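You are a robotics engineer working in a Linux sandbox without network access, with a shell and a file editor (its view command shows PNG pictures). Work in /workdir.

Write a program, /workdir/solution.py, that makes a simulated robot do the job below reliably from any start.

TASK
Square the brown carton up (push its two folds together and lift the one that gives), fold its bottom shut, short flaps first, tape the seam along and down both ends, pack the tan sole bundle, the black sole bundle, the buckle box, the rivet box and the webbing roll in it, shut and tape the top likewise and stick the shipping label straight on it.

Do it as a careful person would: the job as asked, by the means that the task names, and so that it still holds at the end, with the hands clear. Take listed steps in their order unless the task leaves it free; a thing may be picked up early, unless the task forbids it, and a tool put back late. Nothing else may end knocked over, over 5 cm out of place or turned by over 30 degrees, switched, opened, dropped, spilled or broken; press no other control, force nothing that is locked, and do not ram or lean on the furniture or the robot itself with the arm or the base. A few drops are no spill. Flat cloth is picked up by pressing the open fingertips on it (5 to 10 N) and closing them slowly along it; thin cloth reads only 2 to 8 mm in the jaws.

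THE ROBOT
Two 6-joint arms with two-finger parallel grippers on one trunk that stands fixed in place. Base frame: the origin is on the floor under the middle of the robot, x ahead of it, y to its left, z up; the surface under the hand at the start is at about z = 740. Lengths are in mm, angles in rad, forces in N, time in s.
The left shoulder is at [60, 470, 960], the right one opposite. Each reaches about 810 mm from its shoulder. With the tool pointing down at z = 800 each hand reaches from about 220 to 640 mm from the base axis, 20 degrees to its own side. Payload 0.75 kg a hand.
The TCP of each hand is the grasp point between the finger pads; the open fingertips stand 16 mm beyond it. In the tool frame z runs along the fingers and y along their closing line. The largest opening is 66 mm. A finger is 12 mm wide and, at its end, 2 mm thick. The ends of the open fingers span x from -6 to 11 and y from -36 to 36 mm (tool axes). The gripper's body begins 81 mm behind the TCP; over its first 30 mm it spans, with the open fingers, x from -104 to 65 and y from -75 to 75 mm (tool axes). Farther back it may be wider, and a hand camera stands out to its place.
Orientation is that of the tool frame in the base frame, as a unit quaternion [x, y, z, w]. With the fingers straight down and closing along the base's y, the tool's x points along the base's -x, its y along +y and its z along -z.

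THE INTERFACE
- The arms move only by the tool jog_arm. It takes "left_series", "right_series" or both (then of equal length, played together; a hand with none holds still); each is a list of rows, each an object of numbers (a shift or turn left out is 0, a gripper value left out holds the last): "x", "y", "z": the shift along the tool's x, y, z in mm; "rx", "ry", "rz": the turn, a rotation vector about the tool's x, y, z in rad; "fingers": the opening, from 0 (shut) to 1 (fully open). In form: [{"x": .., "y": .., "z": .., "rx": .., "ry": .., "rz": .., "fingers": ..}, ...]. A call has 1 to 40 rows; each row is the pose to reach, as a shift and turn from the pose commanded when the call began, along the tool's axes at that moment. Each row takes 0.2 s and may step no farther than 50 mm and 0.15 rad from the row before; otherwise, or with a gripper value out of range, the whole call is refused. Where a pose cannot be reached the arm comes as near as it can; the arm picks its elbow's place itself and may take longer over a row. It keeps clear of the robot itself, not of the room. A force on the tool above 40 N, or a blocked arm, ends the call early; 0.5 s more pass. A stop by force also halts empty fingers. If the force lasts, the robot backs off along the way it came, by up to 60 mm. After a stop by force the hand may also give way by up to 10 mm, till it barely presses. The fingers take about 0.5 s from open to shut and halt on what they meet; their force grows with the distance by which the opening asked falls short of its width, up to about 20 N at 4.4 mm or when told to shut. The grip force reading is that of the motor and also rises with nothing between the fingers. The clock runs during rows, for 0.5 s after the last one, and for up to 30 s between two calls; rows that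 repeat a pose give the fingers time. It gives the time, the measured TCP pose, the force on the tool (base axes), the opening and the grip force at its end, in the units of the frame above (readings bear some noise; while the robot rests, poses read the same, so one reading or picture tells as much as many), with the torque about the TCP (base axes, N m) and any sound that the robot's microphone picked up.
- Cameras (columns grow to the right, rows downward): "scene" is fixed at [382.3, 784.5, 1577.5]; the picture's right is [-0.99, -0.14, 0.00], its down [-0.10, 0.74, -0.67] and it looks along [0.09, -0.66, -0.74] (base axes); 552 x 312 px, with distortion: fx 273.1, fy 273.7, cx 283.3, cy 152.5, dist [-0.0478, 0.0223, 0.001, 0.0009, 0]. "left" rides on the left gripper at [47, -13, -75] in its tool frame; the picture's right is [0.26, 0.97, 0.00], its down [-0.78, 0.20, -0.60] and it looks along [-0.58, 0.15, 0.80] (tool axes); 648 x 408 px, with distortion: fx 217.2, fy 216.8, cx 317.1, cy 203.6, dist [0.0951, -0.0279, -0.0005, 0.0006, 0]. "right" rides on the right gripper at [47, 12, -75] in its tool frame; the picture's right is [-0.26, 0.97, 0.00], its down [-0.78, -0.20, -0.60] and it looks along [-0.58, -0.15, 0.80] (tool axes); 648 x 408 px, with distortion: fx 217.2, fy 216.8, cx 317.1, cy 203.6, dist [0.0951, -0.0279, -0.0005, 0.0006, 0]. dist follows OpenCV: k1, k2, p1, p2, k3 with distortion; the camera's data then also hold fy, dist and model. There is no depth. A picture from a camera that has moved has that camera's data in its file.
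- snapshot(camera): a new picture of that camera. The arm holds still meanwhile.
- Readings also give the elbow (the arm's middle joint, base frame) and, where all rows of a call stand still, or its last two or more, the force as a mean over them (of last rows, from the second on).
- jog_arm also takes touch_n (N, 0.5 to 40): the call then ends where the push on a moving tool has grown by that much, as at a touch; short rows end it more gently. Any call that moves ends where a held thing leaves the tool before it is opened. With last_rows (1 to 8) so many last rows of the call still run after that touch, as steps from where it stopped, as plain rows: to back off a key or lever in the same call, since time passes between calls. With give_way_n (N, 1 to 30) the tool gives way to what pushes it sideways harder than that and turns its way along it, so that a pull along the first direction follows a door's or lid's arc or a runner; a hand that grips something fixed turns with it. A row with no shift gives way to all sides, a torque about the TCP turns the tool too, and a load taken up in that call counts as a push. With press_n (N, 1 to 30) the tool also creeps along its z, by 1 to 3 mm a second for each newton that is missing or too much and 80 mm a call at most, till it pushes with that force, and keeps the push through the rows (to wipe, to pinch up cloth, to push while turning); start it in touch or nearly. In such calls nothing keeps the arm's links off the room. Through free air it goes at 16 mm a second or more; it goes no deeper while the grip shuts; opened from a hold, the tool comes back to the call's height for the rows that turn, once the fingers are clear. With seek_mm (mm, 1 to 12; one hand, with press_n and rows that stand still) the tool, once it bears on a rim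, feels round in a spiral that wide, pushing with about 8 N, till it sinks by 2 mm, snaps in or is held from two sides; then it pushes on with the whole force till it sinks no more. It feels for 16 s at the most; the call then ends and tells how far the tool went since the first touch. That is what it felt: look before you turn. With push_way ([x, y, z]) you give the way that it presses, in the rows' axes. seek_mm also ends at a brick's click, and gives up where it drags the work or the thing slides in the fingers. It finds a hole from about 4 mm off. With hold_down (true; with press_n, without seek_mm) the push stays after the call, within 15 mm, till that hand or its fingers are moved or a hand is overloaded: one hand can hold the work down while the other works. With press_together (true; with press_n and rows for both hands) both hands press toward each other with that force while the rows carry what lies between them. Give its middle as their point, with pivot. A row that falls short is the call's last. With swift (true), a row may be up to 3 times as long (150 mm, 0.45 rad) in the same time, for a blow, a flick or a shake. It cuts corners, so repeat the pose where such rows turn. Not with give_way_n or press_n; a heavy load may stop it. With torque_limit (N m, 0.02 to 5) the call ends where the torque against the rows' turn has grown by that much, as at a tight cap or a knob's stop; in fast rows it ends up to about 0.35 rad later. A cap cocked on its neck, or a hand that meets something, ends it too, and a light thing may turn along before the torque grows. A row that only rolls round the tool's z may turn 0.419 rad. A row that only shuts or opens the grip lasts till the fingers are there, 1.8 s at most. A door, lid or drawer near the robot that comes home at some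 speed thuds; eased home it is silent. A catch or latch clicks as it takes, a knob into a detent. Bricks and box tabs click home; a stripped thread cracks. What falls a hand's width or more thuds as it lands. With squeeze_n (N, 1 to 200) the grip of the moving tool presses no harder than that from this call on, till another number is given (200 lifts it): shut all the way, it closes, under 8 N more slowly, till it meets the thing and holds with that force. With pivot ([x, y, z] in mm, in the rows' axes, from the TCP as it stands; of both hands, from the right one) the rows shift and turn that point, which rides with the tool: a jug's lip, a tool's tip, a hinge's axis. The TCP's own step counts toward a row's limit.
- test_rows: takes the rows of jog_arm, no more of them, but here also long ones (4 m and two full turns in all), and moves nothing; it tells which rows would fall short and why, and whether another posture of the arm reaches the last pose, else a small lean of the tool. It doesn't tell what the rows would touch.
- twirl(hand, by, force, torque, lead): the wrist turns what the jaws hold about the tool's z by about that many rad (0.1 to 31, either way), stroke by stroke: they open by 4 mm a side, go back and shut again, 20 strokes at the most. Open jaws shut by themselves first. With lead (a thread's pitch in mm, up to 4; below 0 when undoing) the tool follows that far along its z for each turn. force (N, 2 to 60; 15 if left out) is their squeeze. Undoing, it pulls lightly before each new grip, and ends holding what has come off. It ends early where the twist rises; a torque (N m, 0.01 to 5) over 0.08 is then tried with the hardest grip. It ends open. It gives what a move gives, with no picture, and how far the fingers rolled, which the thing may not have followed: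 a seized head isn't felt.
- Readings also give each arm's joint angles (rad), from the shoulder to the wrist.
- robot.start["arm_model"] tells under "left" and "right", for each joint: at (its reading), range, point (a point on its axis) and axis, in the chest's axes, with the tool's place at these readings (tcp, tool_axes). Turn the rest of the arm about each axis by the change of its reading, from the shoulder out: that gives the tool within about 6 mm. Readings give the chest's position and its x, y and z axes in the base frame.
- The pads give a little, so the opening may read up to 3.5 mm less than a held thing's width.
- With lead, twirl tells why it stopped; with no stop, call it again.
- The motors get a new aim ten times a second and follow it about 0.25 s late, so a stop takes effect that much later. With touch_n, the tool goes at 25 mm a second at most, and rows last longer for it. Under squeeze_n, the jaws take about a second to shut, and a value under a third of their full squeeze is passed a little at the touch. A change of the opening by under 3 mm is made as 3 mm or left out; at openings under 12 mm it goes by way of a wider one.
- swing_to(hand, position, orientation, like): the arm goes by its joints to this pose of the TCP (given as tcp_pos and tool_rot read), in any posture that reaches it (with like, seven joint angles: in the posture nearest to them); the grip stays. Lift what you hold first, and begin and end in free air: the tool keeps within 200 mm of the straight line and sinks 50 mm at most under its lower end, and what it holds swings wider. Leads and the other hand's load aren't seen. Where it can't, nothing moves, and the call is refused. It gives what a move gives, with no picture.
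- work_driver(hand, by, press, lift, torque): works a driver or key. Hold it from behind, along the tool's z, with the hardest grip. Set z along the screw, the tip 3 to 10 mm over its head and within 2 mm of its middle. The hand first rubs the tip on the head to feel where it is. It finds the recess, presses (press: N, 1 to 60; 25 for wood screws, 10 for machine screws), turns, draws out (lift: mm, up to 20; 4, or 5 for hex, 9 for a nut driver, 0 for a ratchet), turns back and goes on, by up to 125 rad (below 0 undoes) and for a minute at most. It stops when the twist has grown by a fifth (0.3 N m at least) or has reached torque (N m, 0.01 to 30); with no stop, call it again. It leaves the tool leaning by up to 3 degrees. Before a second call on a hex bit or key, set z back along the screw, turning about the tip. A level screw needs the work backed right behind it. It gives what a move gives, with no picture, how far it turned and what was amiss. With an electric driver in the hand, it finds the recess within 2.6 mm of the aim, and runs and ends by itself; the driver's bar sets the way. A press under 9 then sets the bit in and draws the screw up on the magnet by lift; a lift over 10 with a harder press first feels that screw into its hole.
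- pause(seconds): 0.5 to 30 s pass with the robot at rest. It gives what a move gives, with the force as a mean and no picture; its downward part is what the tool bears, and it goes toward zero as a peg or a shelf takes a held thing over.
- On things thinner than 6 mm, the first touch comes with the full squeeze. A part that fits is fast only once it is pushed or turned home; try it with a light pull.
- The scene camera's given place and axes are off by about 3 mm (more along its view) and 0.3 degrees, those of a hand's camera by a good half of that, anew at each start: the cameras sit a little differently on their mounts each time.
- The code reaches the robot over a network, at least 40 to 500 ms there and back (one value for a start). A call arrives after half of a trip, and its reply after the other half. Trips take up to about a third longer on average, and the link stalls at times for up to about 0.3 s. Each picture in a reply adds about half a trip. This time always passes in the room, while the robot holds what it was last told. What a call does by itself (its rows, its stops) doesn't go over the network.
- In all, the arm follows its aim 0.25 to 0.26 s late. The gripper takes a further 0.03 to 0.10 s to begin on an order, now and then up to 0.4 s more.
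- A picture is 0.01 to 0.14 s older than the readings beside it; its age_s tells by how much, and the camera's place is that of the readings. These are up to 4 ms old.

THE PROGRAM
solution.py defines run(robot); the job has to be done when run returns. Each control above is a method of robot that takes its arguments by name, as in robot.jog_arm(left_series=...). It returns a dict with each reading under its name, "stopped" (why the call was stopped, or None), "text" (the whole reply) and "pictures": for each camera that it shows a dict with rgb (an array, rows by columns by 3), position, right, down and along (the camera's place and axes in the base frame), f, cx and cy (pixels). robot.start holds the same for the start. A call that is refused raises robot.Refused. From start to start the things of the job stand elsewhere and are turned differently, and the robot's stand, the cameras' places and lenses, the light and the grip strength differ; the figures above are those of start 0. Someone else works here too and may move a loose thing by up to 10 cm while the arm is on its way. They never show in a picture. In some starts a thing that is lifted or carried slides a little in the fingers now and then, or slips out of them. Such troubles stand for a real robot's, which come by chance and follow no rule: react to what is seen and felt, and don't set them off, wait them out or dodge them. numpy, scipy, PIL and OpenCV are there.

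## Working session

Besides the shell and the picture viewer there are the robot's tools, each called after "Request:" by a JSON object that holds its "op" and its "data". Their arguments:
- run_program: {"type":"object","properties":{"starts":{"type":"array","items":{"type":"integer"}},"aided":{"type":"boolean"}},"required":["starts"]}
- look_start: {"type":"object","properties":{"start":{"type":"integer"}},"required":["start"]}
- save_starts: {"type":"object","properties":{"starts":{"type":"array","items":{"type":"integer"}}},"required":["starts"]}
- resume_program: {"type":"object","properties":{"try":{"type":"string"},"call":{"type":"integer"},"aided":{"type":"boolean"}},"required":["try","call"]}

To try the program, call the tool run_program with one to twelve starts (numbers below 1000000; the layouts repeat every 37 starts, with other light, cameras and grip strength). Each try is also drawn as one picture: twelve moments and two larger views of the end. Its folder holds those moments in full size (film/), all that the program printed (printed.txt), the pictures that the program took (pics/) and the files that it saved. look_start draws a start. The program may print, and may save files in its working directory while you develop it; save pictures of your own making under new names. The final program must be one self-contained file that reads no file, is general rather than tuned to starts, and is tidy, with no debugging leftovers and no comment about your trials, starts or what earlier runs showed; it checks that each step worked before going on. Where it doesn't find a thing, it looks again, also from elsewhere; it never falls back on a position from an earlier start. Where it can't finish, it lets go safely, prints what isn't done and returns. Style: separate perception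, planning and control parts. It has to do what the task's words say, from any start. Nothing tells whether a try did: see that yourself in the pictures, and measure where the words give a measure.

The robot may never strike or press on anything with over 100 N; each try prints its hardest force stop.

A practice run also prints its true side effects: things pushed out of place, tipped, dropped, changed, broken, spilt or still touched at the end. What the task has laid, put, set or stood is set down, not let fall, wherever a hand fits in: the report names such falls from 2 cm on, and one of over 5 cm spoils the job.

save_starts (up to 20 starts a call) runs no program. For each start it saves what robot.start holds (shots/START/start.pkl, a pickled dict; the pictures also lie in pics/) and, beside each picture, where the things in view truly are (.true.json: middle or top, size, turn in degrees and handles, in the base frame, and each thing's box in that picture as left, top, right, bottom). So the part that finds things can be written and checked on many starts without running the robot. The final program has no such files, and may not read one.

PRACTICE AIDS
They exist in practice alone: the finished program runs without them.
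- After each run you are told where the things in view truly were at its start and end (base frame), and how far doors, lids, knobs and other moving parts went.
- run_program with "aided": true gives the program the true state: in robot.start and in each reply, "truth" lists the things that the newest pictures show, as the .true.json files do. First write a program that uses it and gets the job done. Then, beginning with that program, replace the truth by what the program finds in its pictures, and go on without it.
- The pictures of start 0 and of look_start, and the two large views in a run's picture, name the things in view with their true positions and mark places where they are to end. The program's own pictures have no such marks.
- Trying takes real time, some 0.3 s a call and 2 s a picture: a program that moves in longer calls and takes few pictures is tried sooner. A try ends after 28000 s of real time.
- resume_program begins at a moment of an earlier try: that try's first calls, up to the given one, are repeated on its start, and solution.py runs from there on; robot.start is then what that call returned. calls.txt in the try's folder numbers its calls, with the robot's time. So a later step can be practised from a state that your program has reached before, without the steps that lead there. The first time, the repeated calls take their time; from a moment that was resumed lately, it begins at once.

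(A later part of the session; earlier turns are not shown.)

```bash
cd /workdir && cat src/plan.py | tail -c +29400; cat src/control.py
```

```text
attitude[0]) @ shift(off_middle, 0, GOODS[name][2] - GRIP_DEPTH) @ ry(-lean) @ DOWN)
               for cant in (0, 9, -9) for off_middle in (0, 10, -10)[:1 if cant else 3] for lean in (0, 7, -7, 15, 22, 29, 36)
               for attitude in attitudes(name)]
    option, comfort = best_of('right', sorted(options, key=lambda option: option[0][2]), poses,
                              bench.obstacles(name, 'carton') + carton.solids(), GOODS[name][1] + 8, 8)
    return option and option[1:], comfort


def splayed(carton):
    return carton.changed(dict.fromkeys(LONG, -41.0))


def packing_room(bench, carton):
    """The comfort with which the next two goods can be taken up beside the carton and set down in it."""
    waiting = [name for name in GOODS if name in bench.places][:2]
    return min([packing_grip(bench, name, splayed(carton))[1] for name in waiting], default=1)


def packing_place(bench):
    """A place for the carton that leaves room for packing even if it comes to stand a little aside."""
    found = []
    for x in (380, 355, 335, 315):
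        nearest = free_place(bench, splayed(Carton(0, 0, 0, legs=False)), (x, -45, 90)).changed(dict.fromkeys(LONG, 0.0))
        places = [nearest.changed(y=nearest.y + aside) for aside in range(-8, 41, 8)]
        rooms = [packing_room(bench, there) for there in places]
        found += [(min(0.4, *rooms[k - 1:k + 2]) + min(0.4, rooms[k]) / 4, places[k]) for k in range(1, len(places) - 1)]
        merit, best = max(found, key=lambda pair: pair[0])
        if merit > 0.42:
            break
    return best


def packing_way(bench, name, grip):
    ways = [way_in(bench.carton, name, grip, *attitude) for attitude in attitudes(name)]
    return choose('right', ways, lambda way: way[2::-1], bench.obstacles(), GOODS[name][1] + 8, 8, f'put the {name} in')


LABEL_GRIP = shift(13 - LABEL_SIZE[0] / 2) @ rz(-35) @ ry(12) @ tool((0, 0, 0), (1, 0, 0), (0, 1, 0))
LABEL_ACROSS = 41.0


def label_at(carton, along, height, pitch):
    """The hand that holds the label with its gripped end there, in the rim's frame."""
    return carton.rim @ shift(along, LABEL_ACROSS, height) @ ry(pitch) @ shift(LABEL_SIZE[0] / 2) @ LABEL_GRIP


# ======================================================================
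# Control: soft arms made to follow poses
# ======================================================================

FRICTION_BAND = vec(0.005, 0.010, 0.008, 0.003, 0.0023, 0.005)
SAG = np.array([[0, 0, 0, 0], [0.0165, 0.010, 0.0024, 0], [0, 0.0098, 0.0022, 0],
                [0, 0, 0.009, 0], [0, 0, 0.005, 0], [0, 0, 0, 0]])
COMPLIANCE = vec(0.0105, 0.0035, 0.003, 0.022, 0.0125, 0.012)
LOADS = {'gun': (4.0, (-130, 45, 0)), 'label': (0.0, (0, 0, 0))}
ROW_TIME, ROW_SHIFT, ROW_TURN, LONGEST_SHIFT, LONGEST_TURN = 0.2, 32.0, 0.10, 46.0, 0.14


def in_steps(ways, step, turn, least=1, about=TIP):
    """Equally long lists of poses, filled in alike so that no step is longer than given."""
    filled = {side: way[:1] for side, way in ways.items()}
    for k in range(len(next(iter(ways.values()))) - 1):
        gaps = np.array([as_six(inv(way[k]) @ way[k + 1]) for way in ways.values()])
        count = max(least, int(np.ceil(max(np.linalg.norm(gaps[:, :3], axis=1).max() / step,
                                           np.linalg.norm(gaps[:, 3:], axis=1).max() / turn))))
        for side, way in ways.items():
            filled[side] += [between(way[k], way[k + 1], i / count, about) for i in range(1, count + 1)]
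    return filled


def row(change, fingers):
    values = dict(zip(('x', 'y', 'z', 'rx', 'ry', 'rz'), as_six(change).tolist()))
    return values if fingers is None else {**values, 'fingers': float(np.clip(fingers / 66.0, 0, 1))}


class Arm:
    """One arm: turns wanted tool poses into commands that allow for sag and joint friction."""

    def __init__(self, side, reading):
        self.side = side
        self.offset = np.zeros(6)
        self.bias = np.zeros(6)
        self.way = np.zeros(6)
        self.push = np.zeros(3)
        self.goal = None
        self.carry()
        self.read(reading)
        self.rejoin()

    def read(self, reading):
        self.q = np.delete(reading[self.side + '_joint angles'], 2)
        self.force = np.array(reading[self.side + '_wrist_force'])
        self.width = reading[self.side + '_grip_width']

    def sag(self, q):
        """How far the joints yield to gravity, to the load and to the push that the hand is to give."""
        axes, points, links = joint_axes(self.side, q)
        torque = (np.cross(axes, place(links[3], self.push_at) - points) @ self.push
                  + np.cross(axes, place(links[3], self.weight_at) - points)[:, 2] * self.weight) / 1000
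        return (SAG * gravity_levers(self.side, q)).sum(1) - COMPLIANCE * torque

    @property
    def pose(self):
        """Where the tool is believed to be."""
        return forward(self.side, self.q + self.offset)

    @property
    def lag(self):
        """How far the fingertips are from where they were sent."""
        return tip_of(self.pose) - tip_of(self.goal)

    def boxes(self):
        """Boxes round the arm and what it holds."""
        return (hand_boxes(self.pose, self.width) + limb_solids(self.side, self.q)[:2]
                + [place(self.pose, box) for box in self.load])

    def carry(self, name=None, held=np.eye(4), way_up=()):
        """Tell what the hand has taken, that thing's pose in the tool's frame, and the hand's way up from where it belongs."""
        self.holds, self.held, self.way_up = name, held, way_up
        self.resting = way_up[-1] if name == 'gun' else home(self.side)
        self.weight, middle = LOADS.get(name, (1.5 * bool(name), (0, 0, 18)))
        self.weight_at, self.push_at = place(held, middle), held[:3, 3] if name == 'gun' else vec(0, 0, TIP)

    @property
    def load(self):
        return boxes_of(self.holds, self.held) if self.holds else []

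    def rejoin(self, command=None):
        """Take the present place as the goal, as after a stop."""
        self.goal, self.q_goal = self.pose, self.q.copy()
        self.command = forward(self.side, self.aim(self.q)) if command is None else command
        self.push = np.zeros(3)

    def aim(self, q):
        """The joint command that brings the readings to q."""
        return q - self.sag(q) + FRICTION_BAND * self.way + self.bias

    def postures(self, poses):
        """The joint readings to aim for along a list of poses."""
        q, found = self.q_goal + self.offset, []
        for T in poses:
            after = nearest_posture(self.side, T, q)
            if after is None or joint_margin(after) < 0.03 or np.abs(after - q).max() > 0.9:
                raise Trouble(f'the {self.side} arm cannot reach {np.round(T[:3, 3])}')
            q = after
            found.append(q - self.offset)
        return found

    def commands(self, poses, pushes):
        """The poses to command, beginning with the present command, for the hand to pass through these."""
        found = [self.command]
        for T, q, self.push in zip(poses, self.postures(poses), pushes):
            self.way = np.clip(self.way + (q - self.q_goal) / 0.0015, -1, 1)
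            self.goal, self.q_goal, self.command = T, q, forward(self.side, self.aim(q))
            found.append(self.command)
        return found

    def correct(self, offset, base):
        """From now on take the joints to stand this much beyond their readings, and the shoulder to be at `base`."""
        self.command = base @ inv(STANDS[self.side]) @ self.command
        self.offset, STANDS[self.side] = offset, base
        self.goal = forward(self.side, self.q_goal + offset)

    def learn(self, gain):
        """Fold the error left after a move through free air into later commands."""
        self.bias += gain * np.clip(self.q_goal - self.q, -0.05, 0.05) * (np.abs(self.way) == 1)
        self.q_goal = self.q.copy()


class Rig:
    """Both arms and the cameras."""

    def __init__(self, robot):
        self.robot = robot
        self.arms = {side: Arm(side, robot.start) for side in SIDE}
        self.eyes = Eyes(self.arms)
        self.reply = robot.start
        self.bench = None
        self.set_down, self.again = {}, False

    def take(self, reply):
        self.reply = reply
        for arm in self.arms.values():
            arm.read(reply)

    def look(self, camera):
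        return self.eyes.view(camera, self.robot.snapshot(camera=camera)['pictures'][camera])

    def calibrate(self, views, things, reaches):
        """Fit the errors of the arms and cameras to views of some things; returns the poses of those."""
        things = self.eyes.calibrate(views, things, reaches)
        for side, arm in self.arms.items():
            error = self.eyes.errors[side]
            arm.correct(np.radians(error[Eyes.JOINTS]), stand(side, error[Eyes.STAND]))
        return things

    def play(self, tracks, fingers=None, push=None, **options):
        """Run equally long lists of poses, one row each.

        `push` gives, for a hand, the force that it is to exert by the last row, or one for each row."""
        fingers = fingers if isinstance(fingers, dict) else dict.fromkeys(tracks, fingers)
        for side, track in tracks.items():
            self.arms[side].postures(track)
        ways = {}
        for side, track in tracks.items():
            arm = self.arms[side]
            wanted = np.array((push or {}).get(side, arm.push), float)
            ways[side] = arm.commands(track, wanted if wanted.ndim == 2 else np.linspace(arm.push, wanted, len(track) + 1)[1:])
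        ways = in_steps(ways, LONGEST_SHIFT, LONGEST_TURN, about=0)
        for first in range(0, len(next(iter(ways.values()))) - 1, 40):
            series = {side + '_series': [row(inv(way[first]) @ T, fingers.get(side)) for T in way[first + 1:first + 41]]
                      for side, way in ways.items()}
            try:
                self.take(self.robot.jog_arm(**series, **options))
            except self.robot.Refused as refusal:
                for side, way in ways.items():
                    self.arms[side].rejoin(way[first])
                raise Trouble(f'a move was refused: {refusal}')
            stopped = self.reply['stopped'] or ('short of its goal' if 'out of reach' in self.reply['text'] else None)
            if stopped:
                for side in tracks:
                    arm = self.arms[side]
                    arm.rejoin(forward(side, arm.q) if 'now the measured one' in self.reply['text'] else None)
                raise Trouble(f'a move was stopped: {stopped}')

    def move(self, left=None, right=None, speed=160.0, free=False, fingers=None, rows=1, push=None, **options):
        """Go through waypoints with one hand or both in step; `free` says that nothing is touched at the end."""
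        ways = {side: way if isinstance(way, list) else [way]
                for side, way in (('left', left), ('right', right)) if way is not None}
        count = max(len(way) for way in ways.values())
        ways = {side: [self.arms[side].goal] + way + way[-1:] * (count - len(way)) for side, way in ways.items()}
        step = min(ROW_SHIFT, speed * ROW_TIME)
        change = max([np.linalg.norm(force - self.arms[side].push) for side, force in (push or {}).items()], default=0)
        ways = in_steps(ways, step, min(ROW_TURN, step / 100), max(rows, int(change / count / 3) + 1))
        self.play({side: way[1:] for side, way in ways.items()}, fingers, push, **options)
        for side in ways if free else ():
            self.arms[side].learn(0.7)

    def go(self, side, way, **options):
        self.move(**{side: way}, **options)

    def travel(self, side, T, fingers=None):
        """Go round all that is known to a pose in free air."""
        arm, other = self.arms[side], self.arms[OTHER[side]]
        widths = arm.width, arm.width if fingers is None else fingers
        shapes = [thinned(np.concatenate([hand_points(np.eye(4), width)] + [skin(box, 12.0) for box in arm.load]), 12.0)
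                  for width in widths]
        out, rest = route(side, arm.q_goal + arm.offset, posture(side, T), shapes, self.bench.obstacles() + other.boxes(), arm.resting)
        if abs(widths[0] - widths[1]) > 4 and len(out) > 2:
            self.follow(side, out)
            self.follow(side, rest, fingers)
        else:
            self.follow(side, out + rest[1:], fingers)
        arm.learn(0.7)

    def follow(self, side, way, fingers=None):
        """Pass through postures at an even pace."""
        poses = [forward(side, q) for q in way]
        steps = np.array([as_six(inv(A) @ B) for A, B in zip(poses, poses[1:])])
        rows = np.r_[0, np.cumsum(np.maximum(np.linalg.norm(steps[:, :3], axis=1) / ROW_SHIFT,
                                             np.linalg.norm(steps[:, 3:], axis=1) / ROW_TURN))]
        times = np.linspace(0, rows[-1], int(rows[-1]) + 2)[1:]
        track = [forward(side, q) for q in np.column_stack([np.interp(times, rows, joint) for joint in np.transpose(way)])]
        self.play({side: track}, fingers, {side: np.zeros((len(track), 3))})

    def settle(self, *sides):
        """Work off the remaining error of hands that hang free."""
        for _ in range(3):
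            late = [side for side in sides if np.linalg.norm(self.arms[side].lag) > 1.5]
            if not late:
                break
            self.move(**{side: self.arms[side].goal for side in late}, free=True)

    def rehearse(self, starts, ends, tolerance=1.0, speed=25.0):
        """Repeat a short approach through free air, correcting it each time, until it ends at the right height."""
        for _ in range(5):
            self.move(**{side: [starts[side], ends[side]] for side in ends}, speed=speed)
            if all(abs(self.arms[side].lag[2]) < tolerance for side in ends):
                break
            for side in ends:
                self.arms[side].learn(0.9)

    def wait(self, seconds):
        self.take(self.robot.pause(seconds=seconds))

    def grip(self, squeeze=200.0, **widths):
        """Open or shut hands and wait until the fingers have come to rest."""
        for _ in range(4):
            before = {side: self.arms[side].width for side in widths}
            self.take(self.robot.jog_arm(**{side + '_series': [row(np.eye(4), width)] * 2 for side, width in widths.items()},
                                         squeeze_n=squeeze))
            if all(min(abs(self.arms[side].width - value) for value in (before[side], widths[side] or -9)) < 1.5 for side in widths):
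                break
```

```bash
cd /workdir && cat t31.py; cat src/dev.py | head -120; ls runs | tail -40
```

```text
from vlib import *
for run in sorted(sum([glob.glob('runs/'+a) for a in sys.argv[1:]],[])):
    lg=pickle.load(open(run+'/log.pkl','rb')); truth={}; was=False; hist=[]
    for e in lg:
        r=e['reply']; now={t['name']:t for t in r.get('truth',[])}; truth=dict(truth,**now); spy.now,spy.truth=now,truth
        if e['state'] and 'left_joint angles' in r and e['name']=='jog_arm':
            A=e['state']['arms']; on=A['right']['push'][2]<-16 and A['left']['holds']=='gun'
            if A['left']['holds']=='gun' and r['right_grip_width']>50:
                g=Rig(types.SimpleNamespace(start=r)); restore(g,e['state']); g.take(r); a=g.arms['right']; c=tbox()
                if c: hist.append(f"f{c.flaps['front']:.0f}b{c.flaps['back']:.0f} "+' '.join('/'.join(map(str,place(inv(c.rim)@a.pose,(0,y,TIP)).round().astype(int)[1:])) for y in (-33,33)))
                if on and not was: print(run[5:],e['n'],' | '.join(hist[-4:]),'lag',a.lag.round())
            was=on


import pickle, os, sys, time, traceback
from copy import deepcopy
np.set_printoptions(precision=1, suppress=True, linewidth=250)
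RESUME, MOCK, AID, UNTIL, main = None, False, False, 99, None
T0 = time.time()
def log(*a):
    line = f'{spy.n:4d} {spy.t:4.0f}s {(time.time() - T0) / 60:4.1f}m ' + ' '.join(map(str, a))
    if MOCK == 2: print(line)
    open('log.txt', 'a').write(line + '\n')
def say(*a):
    log(*a)
    if MOCK != 2: print(spy.n, *a)
class Spy:
    """dev proxy: counts calls, logs replies and state"""
    def __init__(s, robot):
        s.r = robot; s.Refused = robot.Refused; s.start = robot.start; s.n = 0; s.t = 0; s.truth = {}; s.log = []; s.rig = None; s.now = {}; s.tag = ''; s.shear = 2.0; s.inhand = {}
    def see(s, r, name):
        s.now = {t['name']: t for t in r.get('truth', [])}; s.t = r.get('t', s.t)
        held = [{'gun': 'red tape gun', 'label': 'shipping label'}.get(a.holds, a.holds) for a in s.rig.arms.values()] if s.rig else []
        for n, t in s.now.items():
            if n in s.truth and n not in held and not n.startswith('brown') and 'centre' in t and not (s.rig.bench and n in s.rig.bench.packed):
                d = np.subtract(t['centre'], s.truth[n]['centre'])
                if np.linalg.norm(d) > 4: log('   MOVED', n, d, t['centre'], t['yaw'], t['tilt'])
        for h, a in s.rig.arms.items() if s.rig and 'left_joint angles' in r else ():
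            t = s.now.get({'gun': 'red tape gun'}.get(a.holds, a.holds))
            if not a.holds: s.inhand.pop(h, None)
            elif t:
                U = inv(forward(h, np.delete(r[h + '_joint angles'], 2) + a.offset)); p = place(U, t['centre'])
                if h not in s.inhand or np.linalg.norm(p - s.inhand[h]) > 5 and not a.push.any(): log('   INHAND', a.holds, (p - place(a.held, (-141, 50, 0) if a.holds == 'gun' else (0, 0, GOODS[a.holds][2] / 2))).round(), 'tilt', t['tilt'], 'w', r[h + '_grip_width']); s.inhand[h] = p
        s.truth.update(s.now)
        if MOCK: return
        pics = r.get('pictures', {})
        for c, p in pics.items(): cv2.imwrite(f'p{s.n:03d}_{c}.png', np.ascontiguousarray(p['rgb'][:, :, ::-1]))
        e = {k: v for k, v in r.items() if k != 'pictures'}
        e['cams'] = {c: {k: v for k, v in p.items() if k != 'rgb'} for c, p in pics.items()}
        s.log.append(dict(n=s.n, name=name, tag=s.tag, reply=e, state=state() if s.rig and (pics or name != 'snapshot') else None))
        extra = [l for l in r.get('text', '').split('\n') if not l.startswith(('t:', 'left_', 'right_', 'chest', 'left joints', 'right joints', 'taken'))]
        extra = [l for l in extra if l and not (l.startswith('stops so far') and not r['stopped'])]
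        if extra and name != 'start': log('   !!', ' / '.join(extra)[:230])
    def __getattr__(s, name):
        def call(**kw):
            r = getattr(s.r, name)(**kw); s.n += 1; s.see(r, name); return r
        return call
def plain(c): return (type(c).__name__, c.x, c.y, c.yaw, c.shear, c.legs, dict(c.flaps))
def unplain(p): return globals()[p[0]](*p[1:])
def state():
    b = g.bench and dict(g.bench.__dict__, views=None, seen_at=None, carton=plain(g.bench.carton), last_seen=plain(g.bench.last_seen))
    return deepcopy(dict(bench=b, arms={h: a.__dict__ for h, a in g.arms.items()}, eyes={k: v for k, v in g.eyes.__dict__.items() if k != 'arms'}, stands=STANDS))
def restore(g, st):
    for h, d in st['arms'].items(): g.arms[h].__dict__.update(deepcopy(d))
    g.eyes.__dict__.update(st['eyes']); STANDS.update(st['stands'])
    if st['bench']:
        g.bench = object.__new__(Bench); g.bench.taken = {}; g.bench.__dict__.update(deepcopy(st['bench']), carton=unplain(st['bench']['carton']), last_seen=unplain(st['bench']['last_seen']))
def mark(name):
    if not MOCK: pickle.dump(dict(n=spy.n, state=state(), truth=spy.truth, step=spy.step), open(f'mark_{name}.pkl', 'wb')); pickle.dump(spy.log, open('log.pkl', 'wb'))
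def show(*sides, tag=''):
    log(tag, *[f'{h[0]} tip{tip_of(a.pose).round().astype(int)} lag{a.lag.round().astype(int)} F{a.force.round().astype(int)} w{a.width:.0f}' for h in sides for a in [g.arms[h]]])
def ang(T=None):
    for n, t in (spy.now if T is None else T).items():
        if n.endswith(('left wall', 'right wall')): return t['now']
        if n.endswith('back wall'): return 180 - t['now']
    return -1
def tcarton(T=None):
    """true carton frame from truth entries"""
    T = spy.now if T is None else T
    a = ang(T)
    if a < 0: a = spy.shear
    spy.shear = a
    fl = {(n.split()[3], n.split()[2]): t['now'] for n, t in T.items() if n.endswith('flap')}
    pl = carton_plates(a, fl); A, B, U, V = [], [], [], []
    ys = dict(front=(0, 1, 0), left=(0, -cos(a), sin(a)), back=(0, -1, 0), right=(0, cos(a), -sin(a)))
    for n, t in T.items():
        w = n.split()
        if n == 'brown carton': A.append(pl['front'].mean(0)); B.append(t['centre'])
        elif n.endswith('wall') and w[0] == 'brown': A.append(pl[w[2]].mean(0)); B.append(t['centre']); U.append((-1, 0, 0)); V.append(t['axis'])
        elif n.endswith('flap'): A.append(pl[w[3], w[2]].mean(0)); B.append(t['centre']); U.append(vec(*ys[w[2]]) * (1 if w[3] == 'bottom' else -1)); V.append(t['axis'])
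    if len(A) < 2: return None
    A, B = np.array(A), np.array(B, float)
    M = (B - B.mean(0)).T @ (A - A.mean(0)) + 3000 * np.array(V).T @ np.array(U)
    u, _, vt = np.linalg.svd(M); Rm = u @ np.diag([1, 1, np.linalg.det(u @ vt)]) @ vt
    return frame(Rm, B.mean(0) - Rm @ A.mean(0))
def tbox(T=None):
    """carton from truth"""
    C = tcarton(T)
    if C is None: return None
    a = spy.shear; m = place(C, tube_middle(a)); up = 'bottom' if C[2, 0] < 0 else 'top'
    if abs(C[2, 0]) < 0.7: c = Tube(*C[:2, 3], heading(C), a); c.tilt = np.degrees(np.arccos(min(1, C[2, 2]))); c.up = C[2, 3] - 740; return c
    fl = {n.split()[2]: t['now'] for n, t in spy.truth.items() if n.endswith(up + ' flap')}
    yaw = np.degrees(np.arctan2(C[1, 1], C[0, 1])); fl = {**dict.fromkeys(WALLS, 0.0), **fl}
    if up == 'top': fl = dict(fl, front=fl['back'], back=fl['front']); a = 180 - a
    if abs(wrap(yaw - 70)) > 90: yaw = wrap(yaw + 180); fl = dict(front=fl['back'], back=fl['front'], left=fl['right'], right=fl['left'])
    c = Carton(m[0], m[1], yaw, a, up == 'bottom', fl); c.tilt = np.degrees(np.arccos(min(1, abs(C[2, 0])))); c.up = m[2] - c.middle[2]; return c
def tell(c):
    if c is None: return '-'
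    return (f"{'T' if isinstance(c, Tube) else 'L' if c.legs else 'U'} {c.x:.0f},{c.y:.0f} h{c.yaw:.1f} sh{c.shear:.0f} " + ('' if isinstance(c, Tube) else ' '.join(f'{k[0]}{c.flaps[k]:.0f}' for k in WALLS))
            + (f' tilt{c.tilt:.0f} up{c.up:.0f}' if hasattr(c, 'tilt') and (c.tilt > 1.5 or abs(c.up) > 2) else ''))
def tthing(n, T=None):
    t = (spy.truth if T is None else T).get({'gun': 'red tape gun', 'label': 'shipping label'}.get(n, n))
    if t is None: return None
    if n == 'gun': return level(*t['centre'][:2], t['yaw'], 778) @ shift(141, -50, 0)
    return level(*t['centre'][:2], t['yaw'] + 90, t['centre'][2] - (GOODS[n][2] / 2 if n in GOODS else 0))
def off(n, A):
    B = tthing(n)
    if A is None or B is None: return 'none' if A is None else f'{A[:3, 3].round()} {heading(A):.0f}'
    at = (-141, 50, 0) if n == 'gun' else (0, 0, 0)
    return np.r_[place(A, at) - place(B, at), 0 if 'roll' in n else wrap(heading(A) - heading(B), 180)].round().astype(int).tolist()
def pg():
    """believed and true roller place in the rim frame"""
    L, b = g.arms['left'], g.bench.carton
    U = L.pose @ L.held; t = spy.now.get('red tape gun'); B = inv(b.rim) @ U
    s = f'   roller {B[:3,3].round()} lean {np.degrees(np.arctan2(-B[0,0],-B[2,0])):.0f} lag{(inv(b.rim)[:3,:3]@(U[:3,3]-(L.goal@L.held)[:3,3])).round()} F{(inv(b.rim)[:3,:3]@L.force).round()} w{L.width:.1f}'
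    c = tbox()
    if t and c:
        c0, h = (place(inv(c.rim), p) for p in (t['centre'], t['handles'][0])); d = h - c0; l = np.degrees(np.arctan2(d[0], d[2]) - np.arctan2(18, 93))
        s += f" TRUE {(c0-gun_at(0,0,l)[:3,:3]@(-141,50,0)).round()} lean {l:.0f} {tell(c)}"
    log(s)
def wrapped(name, before=None, after=None, owner=None):
    f = getattr(owner, name) if owner else globals()[name]
081_start42
081_start56
081_start59
081_start62
081_start65
081_start67
082_start102
082_start104
082_start57
082_start79
082_start93
082_start96
083_start117
083_start118
083_start120
083_start125
083_start129
083_start130
083_start133
083_start139
084_start157
084_start160
084_start166
084_start171
084_start177
084_start179
084_start182
084_start183
085_start160
085_start166
085_start171
085_start182
085_start183
085_start201
085_start204
085_start207
085_start212
085_start215
085_start218
085_start221
```

```bash
cd /workdir && cat src/kin.py; cat tr.py; cat vlib.py; cat t25.py
```

```text
from contextlib import suppress
from copy import copy
from functools import partial
from itertools import product

import cv2
import numpy as np
from scipy.spatial.transform import Rotation

# ======================================================================
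# Geometry.  Poses are 4 x 4 matrices in mm; angles are degrees, except joint angles.
# ======================================================================

SIDE = {'left': 1.0, 'right': -1.0}
OTHER = {'left': 'right', 'right': 'left'}
UPPER_ARM, FOREARM, HAND, ELBOW_OFFSET, REACH = 305.8, 300.0, 199.7, 0.1965, 596.0
TIP = 16.0
JOINT_RANGE = np.array([[-3.054, 3.054], [-1.815, 1.221], [0.035, 3.106],
                        [-3.054, 3.054], [-1.832, 2.199], [-3.054, 3.054]])


class Trouble(Exception):
    """A step cannot be carried out or did not work."""


def expect(condition, complaint):
    if not condition:
        raise Trouble(complaint)


def vec(*values):
    return np.array(values, float)


def unit(v):
    return np.asarray(v, float) / np.linalg.norm(v)


def cos(degrees):
    return np.cos(np.radians(degrees))


def sin(degrees):
    return np.sin(np.radians(degrees))


def wrap(angle, period=360.0):
    return (angle + period / 2) % period - period / 2


def shift(x=0.0, y=0.0, z=0.0):
    T = np.eye(4)
    T[:3, 3] = x, y, z
    return T


def spin(axis, degrees):
    T = np.eye(4)
    a, b = (axis + 1) % 3, (axis + 2) % 3
    T[a, a] = T[b, b] = cos(degrees)
    T[b, a] = sin(degrees)
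    T[a, b] = -T[b, a]
    return T


def rx(degrees):
    return spin(0, degrees)


def ry(degrees):
    return spin(1, degrees)


def rz(degrees):
    return spin(2, degrees)


def frame(R, p):
    T = np.eye(4)
    T[:3, :3], T[:3, 3] = R, p
    return T


def inv(T):
    return frame(T[:3, :3].T, -T[:3, :3].T @ T[:3, 3])


def place(T, points):
    return np.asarray(points, float) @ T[:3, :3].T + T[:3, 3]


def nudge(six):
    """The pose for a shift and a rotation vector."""
    return frame(cv2.Rodrigues(np.array(six[3:], float))[0], six[:3])


def as_six(T):
    return np.r_[T[:3, 3], Rotation.from_matrix(T[:3, :3]).as_rotvec()]


def heading(T):
    return float(np.degrees(np.arctan2(T[1, 0], T[0, 0])))


def turned(T, degrees):
    """A pose turned about the vertical through its origin."""
    return frame(rz(degrees)[:3, :3] @ T[:3, :3], T[:3, 3])


def tool(point, fingers, camera, back=TIP):
    """The tool pose with the fingertips at a point, pointing along `fingers`, camera side towards `camera`."""
    z = unit(fingers)
    x = unit(np.asarray(camera, float) - z * np.dot(camera, z))
    return frame(np.column_stack([x, np.cross(z, x), z]), np.asarray(point, float) - back * z)


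def tip_of(T):
    return T[:3, 3] + TIP * T[:3, 2]


def stand(side, error=np.zeros(5)):
    """An arm's frame at its shoulder, given how far it is shifted and tilted from the place that the readings assume."""
    return shift(60, 470 * SIDE[side], 960) @ shift(*error[:3]) @ rx(error[3]) @ ry(error[4])


STANDS = {side: stand(side) for side in SIDE}


def shoulder(side):
    return STANDS[side][:3, 3]


def chain(side, q, base=None):
    """Frames of the upper arm, forearm, rolled forearm and tool for six joint angles."""
    s, d = -SIDE[side], np.degrees(q)
    upper = (STANDS[side] if base is None else base) @ rz(s * d[0]) @ ry(d[1] + np.degrees(ELBOW_OFFSET))
    fore = upper @ shift(z=UPPER_ARM) @ ry(d[2] - np.degrees(ELBOW_OFFSET))
    wrist = fore @ shift(z=FOREARM) @ rz(s * d[3])
    return upper, fore, wrist, wrist @ ry(d[4]) @ rz(s * d[5]) @ shift(z=HAND)


def forward(side, q, base=None):
    return chain(side, q, base)[3]


def inverse(side, T):
    """Both wrist solutions (elbow up) for a tool pose; none when it is out of reach."""
    s, T = -SIDE[side], inv(STANDS[side]) @ T
    w = T[:3, 3] - T[:3, 2] * HAND
    reach = np.linalg.norm(w)
    if not 120 < reach < REACH:
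        return []
    c = (reach ** 2 - UPPER_ARM ** 2 - FOREARM ** 2) / (2 * UPPER_ARM * FOREARM)
    bend = np.arccos(c)
    upper = np.arctan2(np.hypot(w[0], w[1]), w[2]) - np.arctan2(FOREARM * np.sin(bend), UPPER_ARM + FOREARM * c)
    waist = np.arctan2(w[1], w[0])
    M = (rz(np.degrees(waist)) @ ry(np.degrees(upper + bend))).T @ frame(T[:3, :3], 0)
    pitch = np.arccos(np.clip(M[2, 2], -1, 1))
    return [vec(s * waist, upper - ELBOW_OFFSET, bend + ELBOW_OFFSET, s * np.arctan2(k * M[1, 2], k * M[0, 2]),
                k * pitch, s * np.arctan2(k * M[2, 1], -k * M[2, 0])) for k in (1, -1)]


def nearest_posture(side, T, q):
    """The joint angles for a pose that follow on from q without a jump, or None."""
    found = [q + wrap(a - q, 2 * np.pi) for a in inverse(side, T)]
    return min(found, key=lambda a: np.abs(a - q).sum()) if found else None


def joint_margin(q):
    return float(min((q - JOINT_RANGE[:, 0]).min(), (JOINT_RANGE[:, 1] - q).min()))


def posture(side, T):
    """The joint angles for a pose with the wrist bent the usual way."""
    found = inverse(side, T)
    if not found or joint_margin(found[0]) < 0.03:
        raise Trouble(f'the {side} arm cannot reach {np.round(T[:3, 3])}')
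    return found[0]


def joint_axes(side, q):
    """Axis and a point of each joint, the link frames, for six joint angles."""
    upper, fore, wrist, hand = links = chain(side, q)
    s = -SIDE[side]
    axes = np.array([vec(0, 0, s), upper[:3, 1], upper[:3, 1], s * fore[:3, 2], wrist[:3, 1], s * hand[:3, 2]])
    return axes, np.array([T[:3, 3] for T in (upper, upper, fore, wrist, wrist, wrist)]), links


def gravity_levers(side, q):
    """For each joint, the gravity torque of a unit lever along the upper arm, forearm, tool z and tool x."""
    axes, _, (upper, fore, _, hand) = joint_axes(side, q)
    along = np.array([upper[:3, 2], fore[:3, 2], hand[:3, 2], hand[:3, 0]])
    levers = axes @ np.cross(along, vec(0, 0, -1)).T
    levers[2:, 0] = levers[3:, 1] = 0
    return levers


def between(A, B, share, about=TIP):
    """A pose part of the way from A to B, with the point `about` mm beyond the TCP going straight."""
    A, B = A @ shift(z=about), B @ shift(z=about)
    return A @ nudge(as_six(inv(A) @ B) * share) @ shift(z=-about)
"""tr.py RUN from to: true carton and hand lags per call"""
from vlib import *
run,a,b=sys.argv[1],int(sys.argv[2]),int(sys.argv[3]); truth={}
for e in pickle.load(open(f'/workdir/runs/{run}/log.pkl','rb')):
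    r=e['reply']; spy.now={t['name']:t for t in r.get('truth',[])}; spy.truth.update(spy.now)
    if a<=e['n']<=b and e['name']!='snapshot' and e['state']:
        g=Rig(types.SimpleNamespace(start=r)); restore(g,e['state']); g.take(r)
        print(e['n'],*[f'{h[0]}{tip_of(A.pose).round().astype(int)}{A.lag.round().astype(int)}F{A.force.round().astype(int)}w{A.width:.0f}'.replace('  ',' ').replace('[ ','[') for h,A in g.arms.items() if h[0] in (sys.argv[4:] or ['lr'])[0]],tell(tbox()))
import pickle,numpy as np,cv2,sys,glob,types
for f in ('kin','percept','plan','control','job','dev'): exec(compile(open(f'/workdir/src/{f}.py').read(),f'/workdir/src/{f}.py','exec'))
spy=types.SimpleNamespace(now={},truth={},shear=2.0,n=0,t=0)
def load(run):
    """pictures of a run with the readings before them"""
    lg=pickle.load(open(f'/workdir/runs/{run}/log.pkl','rb')); out=[]; last=None; truth={}
    for e in lg:
        r=e['reply']; now={t['name']:t for t in r.get('truth',[])}; truth=dict(truth,**now)
        if 'left_joint angles' in r: last=r
        for c,p in r['cams'].items():
            out.append(dict(n=e['n'],cam=c,meta=p,file=f'/workdir/runs/{run}/p{e["n"]:03d}_{c}.png',reading=last,truth=truth,now=now,state=e.get('state'),tag=e.get('tag')))
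    return out
def rig_of(s):
    r=Rig(types.SimpleNamespace(start=s['reading']))
    if s['state']: restore(r,s['state'])
    r.take(s['reading']); spy.now,spy.truth=s['now'],s['truth']; return r
def pic(s): return dict(s['meta'],rgb=cv2.imread(s['file'])[:,:,::-1])
def view_of(s,things=False):
    r=rig_of(s); v=r.eyes.view(s['cam'],pic(s))
    if things: v.hide(r.bench.things(*r.bench.packed)+[place(a.pose,b) for a in r.arms.values() for b in a.load])
    return v
def draw(v,parts,scale=1,wire=False):
    im=np.clip(v.rgb,0,255).astype(np.uint8)[:,:,::-1].copy(); im[v.hidden>0]=im[v.hidden>0]//2+np.uint8([40,0,0])
    im=cv2.resize(im,None,fx=scale,fy=scale,interpolation=cv2.INTER_CUBIC)
    for c,solids in parts:
        if wire:
            pairs=edges_of(solids); share=np.tile(np.linspace(0,1,25),len(pairs)); pairs=np.repeat(pairs,25,0)
        else: pairs,share,normal=v.outline(solids)
        if not len(pairs): continue
        px,ok=v.project(along_edges(np.concatenate(solids),pairs,share))
        for u in px[ok]: cv2.circle(im,tuple(np.round((u+.5)*scale-.5).astype(int).tolist()),0 if wire else 1,(255,0,255),-1)
    return im
def tile(ims,cols,path):
    H=max(i.shape[0] for i in ims);W=max(i.shape[1] for i in ims); M=np.zeros(((len(ims)+cols-1)//cols*H,cols*W,3),np.uint8)
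    for k,i in enumerate(ims): M[k//cols*H:k//cols*H+i.shape[0],k%cols*W:k%cols*W+i.shape[1]]=i
    cv2.imwrite(path,M)
def grey(a): return cv2.cvtColor(np.clip(128+127*a,0,255).astype(np.uint8),cv2.COLOR_GRAY2BGR)
def face(v,F,x0,x1,y0,y1,px=3,step=20):
    """picture rectified on the xy plane of frame F (x right, y up)"""
    Y,X=np.meshgrid(np.arange(y1,y0,-1/px),np.arange(x0,x1,1/px),indexing='ij')
    p,ok=v.project(place(F,np.dstack([X,Y,0*X]).reshape(-1,3))); p=np.where(ok[:,None],p,-50).reshape(*X.shape,2)
    im=np.clip(v.sample(v.rgb,p),0,255).astype(np.uint8)[:,:,::-1].copy()
    for y in range(int(np.ceil(y0/step)*step),int(y1),step):
        r=int((y1-y)*px); cv2.putText(im,str(y),(0,r+4),0,.35,(0,255,255),1)
        for x in range(int(np.ceil(x0/step)*step),int(x1),step): cv2.circle(im,(int((x-x0)*px),r),1,(0,255,255),-1)
    for x in range(int(np.ceil(x0/step)*step),int(x1),step): cv2.putText(im,str(x),(int((x-x0)*px)-10,10),0,.35,(0,255,255),1)
    return im
from vlib import *
def at(run,mark):
    m=pickle.load(open(f'runs/{run}/mark_{mark}.pkl','rb')); lg=pickle.load(open(f'runs/{run}/log.pkl','rb'))
    r=[e['reply'] for e in lg if e['n']<=m['n'] and 'left_joint angles' in e['reply']][-1]
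    g=Rig(types.SimpleNamespace(start=r)); restore(g,m['state']); spy.truth=m['truth']; return g
if __name__=='__main__':
    g=at('083_start130',545); b=g.bench; c=b.carton; goal=taping_place(b,c); way=[carried(c,goal,s) for s in (1/3,2/3,1)]
    first,grips,angles,w=plan_long_flaps(b,way); print(first,angles,g.arms['right'].offset.round(3))
    G=grips['right'][0]
    for st,a in [(c,-5),(c,15)]+[(s,15) for s in way]+[(goal,a) for a in (27,40,50,63,36)]:
        T=on_flap(st,'front',G,a); print(a,T[:3,3].round(),[np.degrees(q).round() for q in inverse('right',T)[:2]], round(ease('right',[T],[],2),2))
```

```bash
cd /workdir && python t31.py '085_*' '084_*' 2>&1 | cut -c1-230; sed -n 120,207p src/dev.py
```

```text
084_start157 263 f50b50 23/75 -25/75 | f65b64 22/31 -26/31 | f72b71 23/22 -26/23 | f90b90 26/2 -23/2 lag [-1.  0. -3.]
084_start157 705 f50b49 23/74 -26/74 | f65b65 24/29 -25/29 | f73b74 25/18 -24/19 | f90b90 25/1 -24/1 lag [-2.  1. -4.]
084_start160 243 f50b50 28/72 -22/71 | f69b69 29/27 -20/27 | f76b77 32/18 -17/18 | f90b90 31/4 -17/4 lag [-0.  2. -1.]
084_start166 377 f51b51 19/73 -21/73 | f59b56 10/40 -31/40 | f61b60 8/37 -34/39 | f64b66 5/32 -38/33 lag [ 6.  2. 27.]
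084_start166 494 f53b53 21/73 -23/73 | f74b68 15/26 -31/26 | f79b75 17/17 -30/18 | f90b90 17/4 -29/5 lag [-1. -0. -0.]
084_start166 864 f51b51 19/76 -21/76 | f59b55 9/40 -33/41 | f59b56 10/39 -33/40 | f66b66 5/30 -39/32 lag [11.  3. 26.]
084_start166 941 f53b53 22/75 -26/75 | f67b69 28/27 -20/28 | f75b78 32/19 -17/19 | f90b90 31/5 -17/5 lag [-5.  7.  0.]
084_start171 276 f50b50 23/75 -26/75 | f66b69 29/29 -20/28 | f74b77 32/19 -17/18 | f90b90 32/3 -16/3 lag [-5.  6. -2.]
084_start177 269 f51b51 31/75 -18/75 | f69b68 31/27 -18/27 | f76b77 35/19 -14/19 | f90b90 35/5 -13/5 lag [-1.  3. -0.]
084_start179 293 f50b50 25/74 -24/74 | f74b61 10/24 -40/25 | f80b74 14/16 -36/16 | f90b90 15/3 -34/4 lag [ 5. -1. -1.]
084_start179 369 f90b90 23/75 -26/75 | f90b90 24/18 -24/18 | f90b90 24/6 -24/6 | f90b90 24/2 -24/2 lag [-2. -1. -3.]
084_start182 279 f51b51 23/72 -22/72 | f68b71 30/28 -14/28 | f76b79 31/18 -13/19 | f90b90 31/4 -13/5 lag [-2.  5. -0.]
084_start183 274 f50b50 28/75 -21/75 | f68b68 31/27 -17/28 | f75b76 33/19 -15/20 | f90b90 34/4 -14/4 lag [-3.  4. -1.]
085_start160 245 f50b50 31/75 -14/75 | f63b71 39/29 -5/30 | f72b79 42/19 -2/20 | f90b90 40/4 -4/4 lag [-5.  4. -1.]
085_start160 635 f50b50 32/70 -8/70 | f60b68 43/30 4/31 | f67b74 46/21 7/22 | f68b76 47/19 7/19 lag [-9. 11. 14.]
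085_start160 711 f52b52 30/75 -18/75 | f68b69 30/26 -18/26 | f76b78 33/17 -15/18 | f90b90 31/3 -17/3 lag [-2.  1. -2.]
085_start171 272 f50b50 26/75 -19/75 | f62b72 42/26 -1/26 | f70b78 44/19 1/19 | f71b80 44/16 0/15 lag [-4.  7. 10.]
085_start182 272 f51b51 30/76 -15/76 | f63b72 44/26 1/27 | f69b77 46/19 4/20 | f71b79 46/19 3/20 lag [-1.  7. 14.]
085_start182 313 f51b51 28/75 -16/75 | f61b71 43/29 0/30 | f69b77 46/20 4/21 | f70b79 47/18 5/19 lag [-3. 10. 14.]
085_start182 391 f53b53 29/76 -19/76 | f67b68 29/29 -20/30 | f76b77 31/19 -18/19 | f90b90 31/4 -17/5 lag [ 2.  1. -1.]
085_start182 468 f90b90 28/76 -20/76 | f90b90 30/22 -18/22 | f90b90 30/9 -18/9 | f90b90 31/5 -16/5 lag [-2.  1. -0.]
085_start182 852 f51b51 29/74 -15/74 | f62b72 44/27 1/27 | f70b78 46/18 4/18 | f71b80 47/16 4/16 lag [-9. 13. 11.]
085_start182 929 f53b53 28/74 -20/74 | f67b71 35/26 -13/27 | f76b79 36/17 -12/17 | f90b90 34/3 -14/3 lag [-4.  3. -2.]
085_start183 244 f50b50 31/75 -18/75 | f68b71 36/26 -12/26 | f76b79 38/18 -11/18 | f90b90 38/4 -10/5 lag [-3.  4. -0.]
085_start183 638 f50b50 33/75 -16/75 | f68b70 33/26 -16/27 | f77b79 35/15 -14/16 | f90b90 35/4 -13/4 lag [-1.  3. -1.]
085_start183 751 f53b53 32/74 -17/74 | f66b71 38/27 -10/27 | f76b80 40/16 -9/16 | f90b90 40/3 -8/3 lag [-6.  6. -2.]
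085_start201 274 f50b50 24/75 -16/75 | f62b70 39/27 1/27 | f66b74 42/20 3/21 | f67b75 42/19 3/20 lag [-4. 10. 15.]
085_start201 314 f50b50 26/74 -14/73 | f64b63 21/35 -2/36 | f72b73 25/23 3/24 | f90b89 24/3 3/4 lag [-1.  1. -2.]
085_start201 471 f53b53 24/74 -23/75 | f65b70 31/27 -17/27 | f74b78 33/17 -14/18 | f90b90 34/3 -14/3 lag [-4.  5. -2.]
085_start201 847 f50b50 25/74 -18/73 | f67b70 25/26 -19/26 | f76b78 26/16 -19/16 | f90b90 24/3 -21/3 lag [ 1.  0. -2.]
085_start201 916 f90b90 25/72 -19/71 | f90b90 24/23 -20/23 | f90b90 25/12 -19/13 | f90b90 24/3 -20/3 lag [-1. -2. -2.]
085_start204 255 f50b50 31/76 -13/76 | f62b73 45/27 1/28 | f71b80 46/18 3/19 | f90b90 46/5 3/5 lag [-4.  7. -0.]
085_start204 651 f50b50 32/74 -12/75 | f67b72 35/26 -9/26 | f76b80 38/15 -7/15 | f90b90 36/3 -8/3 lag [-3.  4. -2.]
085_start207 265 f51b51 26/72 -23/72 | f64b68 29/30 -20/31 | f72b76 31/21 -18/22 | f90b90 30/4 -19/5 lag [-1.  1. -0.]
085_start207 654 f51b51 27/75 -18/75 | f63b72 40/26 -2/26 | f70b78 42/19 0/19 | f71b80 42/16 -1/16 lag [-6.  8. 11.]
085_start207 755 f52b53 26/75 -23/74 | f65b71 32/27 -16/27 | f75b80 35/16 -14/16 | f90b90 35/4 -14/5 lag [-6.  6. -0.]
085_start207 825 f90b90 26/75 -22/75 | f90b90 25/13 -24/13 | f90b90 25/5 -24/5 | f90b90 25/3 -24/3 lag [ 0. -1. -2.]
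085_start212 256 f51b50 29/74 -11/74 | f60b69 43/28 3/28 | f67b75 46/19 6/20 | f67b75 46/19 6/20 lag [-6.  8. 14.]
085_start212 297 f51b50 30/75 -10/76 | f61b69 42/27 4/27 | f66b74 44/21 6/22 | f67b75 45/20 7/20 lag [-5.  8. 15.]
085_start212 339 f50b50 30/75 -11/75 | f60b68 43/28 5/29 | f65b73 45/21 7/22 | f66b75 45/20 7/20 lag [-5.  9. 15.]
085_start212 383 f50b50 28/75 -12/75 | f70b73 29/24 4/24 | f71b74 30/21 4/22 | f90b89 30/2 4/2 lag [-1.  3. -3.]
085_start212 750 f50b50 29/75 -15/75 | f62b72 45/25 1/25 | f68b77 47/18 4/18 | f70b80 49/15 5/14 lag [-14.  14.  10.]
085_start212 868 f53b53 30/72 -10/71 | f59b67 40/30 0/31 | f66b74 44/21 5/21 | f68b76 46/18 6/19 lag [-12.  12.  13.]
085_start212 982 f53b53 29/75 -19/76 | f65b70 35/26 -13/27 | f73b78 38/16 -10/16 | f90b90 38/2 -10/2 lag [-6.  6. -3.]
085_start215 252 f50b50 35/76 -14/76 | f67b68 36/29 -14/29 | f75b76 39/19 -11/20 | f90b90 41/4 -8/4 lag [-2.  2. -1.]
085_start218 252 f51b50 29/72 -11/71 | f60b68 43/29 4/31 | f66b74 46/23 7/23 | f66b74 46/22 7/23 lag [-7.  6. 17.]
085_start218 349 f53b53 30/76 -18/76 | f66b71 37/27 -11/27 | f74b79 39/19 -9/19 | f90b90 40/5 -7/5 lag [-6.  6. -0.]
085_start218 745 f50b50 30/74 -18/74 | f67b67 29/29 -20/30 | f74b74 30/20 -19/21 | f90b90 28/4 -20/5 lag [ 2. -0. -0.]
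085_start218 804 f90b90 29/75 -19/75 | f90b90 29/19 -20/19 | f90b90 30/6 -19/6 | f90b90 29/4 -19/4 lag [-1. -1. -1.]
085_start221 300 f51b50 29/72 -10/72 | f62b70 42/28 5/28 | f66b73 44/23 6/24 | f66b73 44/23 6/24 lag [-1.  6. 19.]
085_start221 351 f51b50 33/75 -12/74 | f59b70 44/29 0/30 | f68b76 47/21 4/21 | f70b79 47/18 4/18 lag [-4.  6. 13.]
085_start221 411 f49b50 31/74 -18/74 | f61b69 38/31 -10/32 | f69b76 39/22 -9/23 | f90b90 39/4 -8/5 lag [-5.  4. -0.]
085_start221 808 f50b50 28/74 -11/74 | f63b71 40/27 1/27 | f68b76 44/21 5/21 | f70b77 43/19 4/19 lag [-9. 10. 14.]
085_start221 890 f52b52 29/71 -19/71 | f64b68 33/29 -16/29 | f73b76 34/20 -14/21 | f90b90 32/4 -16/4 lag [-2.  2. -1.]
    f = getattr(owner, name) if owner else globals()[name]
    def w(*a, **k):
        if before: before(*a, **k)
        r = f(*a, **k)
        if after:
            r2 = after(r, *a, **k); r = r if r2 is None else r2
        return r
    setattr(owner, name, w) if owner else globals().__setitem__(name, w)
def instrument():
    for n in ('shift_flat open_tube stand_carton bend fold_short_flap fold_long_flaps flip pick_up put_back put_in peel_label lay_label wipe_label recover look_for').split():
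        def before(rig, *a, n=n, **k):
            spy.tag = n; mark(f'{spy.n}'); log('>', n, *[x if isinstance(x, (str, tuple)) else tell(x) for x in a if isinstance(x, (str, tuple, Carton))])
        wrapped(n, before, lambda r, *a, **k: None if MOCK else log('  done', tell(tbox())))
    wrapped('plan_flip', None, lambda r, b, c, goal: log('   flip to', tell(goal), r[1], f'{r[2]:.2f}'))
    wrapped('choose_hand', None, lambda r, o, poses, obst, w, what: log('   grip', r[0], r[1][1][:3, 2].round(2), r[1][1][:3, 3].round(), r[1][1][:3, 0].round(1), f'ease {ease(r[0], poses(r[1]), obst, w):.2f}'))
    wrapped('choose', None, lambda r, *a, **k: log('   lean', r) if k.get('what') == 'bend the tube' else None)
    wrapped('plan_long_flaps', None, lambda r, *a: log('   longs', r[0], [(round(np.degrees(np.arcsin(abs(G[0][1, 2])))), *G[1:3]) for G in r[1].values()], r[2]))
    for n in ('choose_both',):
        wrapped(n, None, lambda r, *a, **k: log('   chose', str(r if isinstance(r, dict) else r[0])[:110]) if 'array' not in str(r if isinstance(r, dict) else r[0]) else None)
    if MOCK: return
    def found(r, views, expected):
        t = tbox(); log(f'  SEEN {tell(r[0])} ({r[1]:.2f}) TRUE {tell(t)}')
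        if t and AID:
            c = r[0]; e = [np.hypot(c.x - t.x, c.y - t.y) / 8, abs(wrap(c.yaw - t.yaw)) / 4, abs(c.shear - t.shear) / 8] + [abs(c.flaps[k] - t.flaps[k]) / 8 for k in LONG] + [(c.flaps[k] > 50) != (t.flaps[k] > 50) for k in SHORT]
            if max(e) >= 1 or r[1] <= 0.55 or type(c) != type(t) or c.legs != t.legs: say('AIDED carton'); return t, 1.0
    wrapped('find_carton', None, found)
    def refined(r, views, n, T, *a):
        log('  refine', n, off(n, r), 'from', off(n, T))
    wrapped('refine', None, refined)
    wrapped('lies_in', None, lambda r, v, c, n: log('   in', n, r, (spy.truth[n]['centre'], spy.truth[n]['tilt']) if n in spy.truth else ''))
    wrapped('card_share', None, lambda r, view, c: log(f'   share {view.camera} {r:.2f}', tell(tbox()) if view.camera == 'scene' else ''))
    wrapped('tape_contrasts', None, lambda r, *a: log('   tape', ' '.join(f'{v:.1f}' for v in r)))
    wrapped('roll', None, lambda *a, **k: pg(), Taping)
    wrapped('grip', None, lambda r, rig, *a, **k: show(*[h for h in SIDE if h in k], tag='   grip'), Rig)
    wrapped('wait', None, lambda r, rig, *a: show(*SIDE, tag='   held ' + tell(tbox())), Rig)
    wrapped('lifting_way', None, lambda r, b, n, T, G: log('   turn', round(heading(r[8] @ inv(G) @ ry(-56)) - heading(T))) if n == 'gun' else None)
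    def ingun(r, views, T):
        t = spy.now.get('red tape gun'); s = ''
        if t: c, h = place(inv(T), t['centre']), place(inv(T), t['handles'][0]); s = f'TRUE {c[0] + 141:.0f} {c[2] + (c[2] - h[2]) * 141 / 93:.0f}'
        log('   gun', None if r is None else (inv(T) @ r)[:3, 3].round(), s)
    wrapped('gun_in_hand', None, ingun)
    def calibrated(r, rig, *a):
        t = tbox(spy.truth); F = r['flat'] @ shift(y=80)
        log('  cal', *[f'{n[:5]}{off(n, T)}' for n, T in r.items() if n in BELONGS['left'] + BELONGS['right']], f'flat {F[:2,3]} {heading(F):.1f} TRUE {tell(t)} edge {r["edge"][0,3]:.0f}')
    wrapped('calibrate', None, calibrated, Rig)
def run(robot):
    global g, spy
    spy = Spy(robot); g = Rig(spy); spy.step = 0; spy.see(robot.start, 'start'); spy.rig = g; instrument()
    if RESUME:
        m = pickle.load(open(f'/workdir/runs/{RESUME[0]}/mark_{RESUME[1]}.pkl', 'rb'))
        restore(g, m['state']); spy.n, spy.step, spy.truth = m['n'], m['step'], dict(m['truth'], **({} if MOCK else spy.truth))
        if 'left_joint angles' not in g.reply: g.reply = dict(g.reply, t=-1)
    if MOCK: robot.adopt(g)
    try:
        if main: return main()
        for spy.step in range(spy.step, min(UNTIL, len(STEPS))):
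            what, step = STEPS[spy.step]; log('==', spy.step, what); mark(f's{spy.step}')
            def logged(rig):
                try: step(rig)
                except Trouble as e:
                    log('TROUBLE', e, [f.name for f in traceback.extract_tb(sys.exc_info()[2]) if f.name not in ('w', 'logged', 'expect')]); print(spy.n, end=' '); raise
            if not carry_out(g, logged, 1 if MOCK else 4): say('GAVE UP', what); break
        else: say('finished')
        if g.bench and UNTIL > 20: carry_out(g, clear_hands)
    except Trouble as e: say('TROUBLE', e)
    finally:
        log('end'); mark('end')
def why(side, poses, obstacles, width, tips=0):
    for k, T in enumerate(poses):
        f = inverse(side, T); st = np.linalg.norm(T[:3, 3] - HAND * T[:3, 2] - shoulder(side))
        boxes = obstacles[k] if isinstance(obstacles[0], list) else obstacles; P = hand_points(T, width, tips)
        gs = [gap(P, [b]) for b in boxes]; j = int(np.argmin(gs)); i = int(np.argmin([gap(p[None], [boxes[j]]) for p in P]))
        print(f'  {side[0]}{k} st{st:.0f}', np.degrees(f[0]).round() if f else None, f'gap {gs[j]:.0f} box{j}', boxes[j].mean(0).round(), 'hand pt', place(inv(T), P[i]).round())
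def explain():
    """print why the options of the last failed choice fail"""
    f = best_of; fails = []
    def w(side, options, poses_of, obstacles, width, tips=0.0):
        r = f(side, options, poses_of, obstacles, width, tips)
        if r[0] is None:
            o = max(options, key=lambda o: ease(side, poses_of(o), obstacles, width, tips, -9))
            fails.append((spy.n, ease(side, poses_of(o), obstacles, width, tips, -9), str(o)[:60].replace('\n', ''), side, poses_of(o), obstacles, width, tips))
        return r
    globals()['best_of'] = w
    def tell_why(*a):
        for side in SIDE:
            last = [x for x in fails if x[0] == fails[-1][0] and x[3] == side]
            if last: x = max(last, key=lambda x: x[1]); print(' option', x[2]); why(*x[3:])
    wrapped('recover', tell_why)
```

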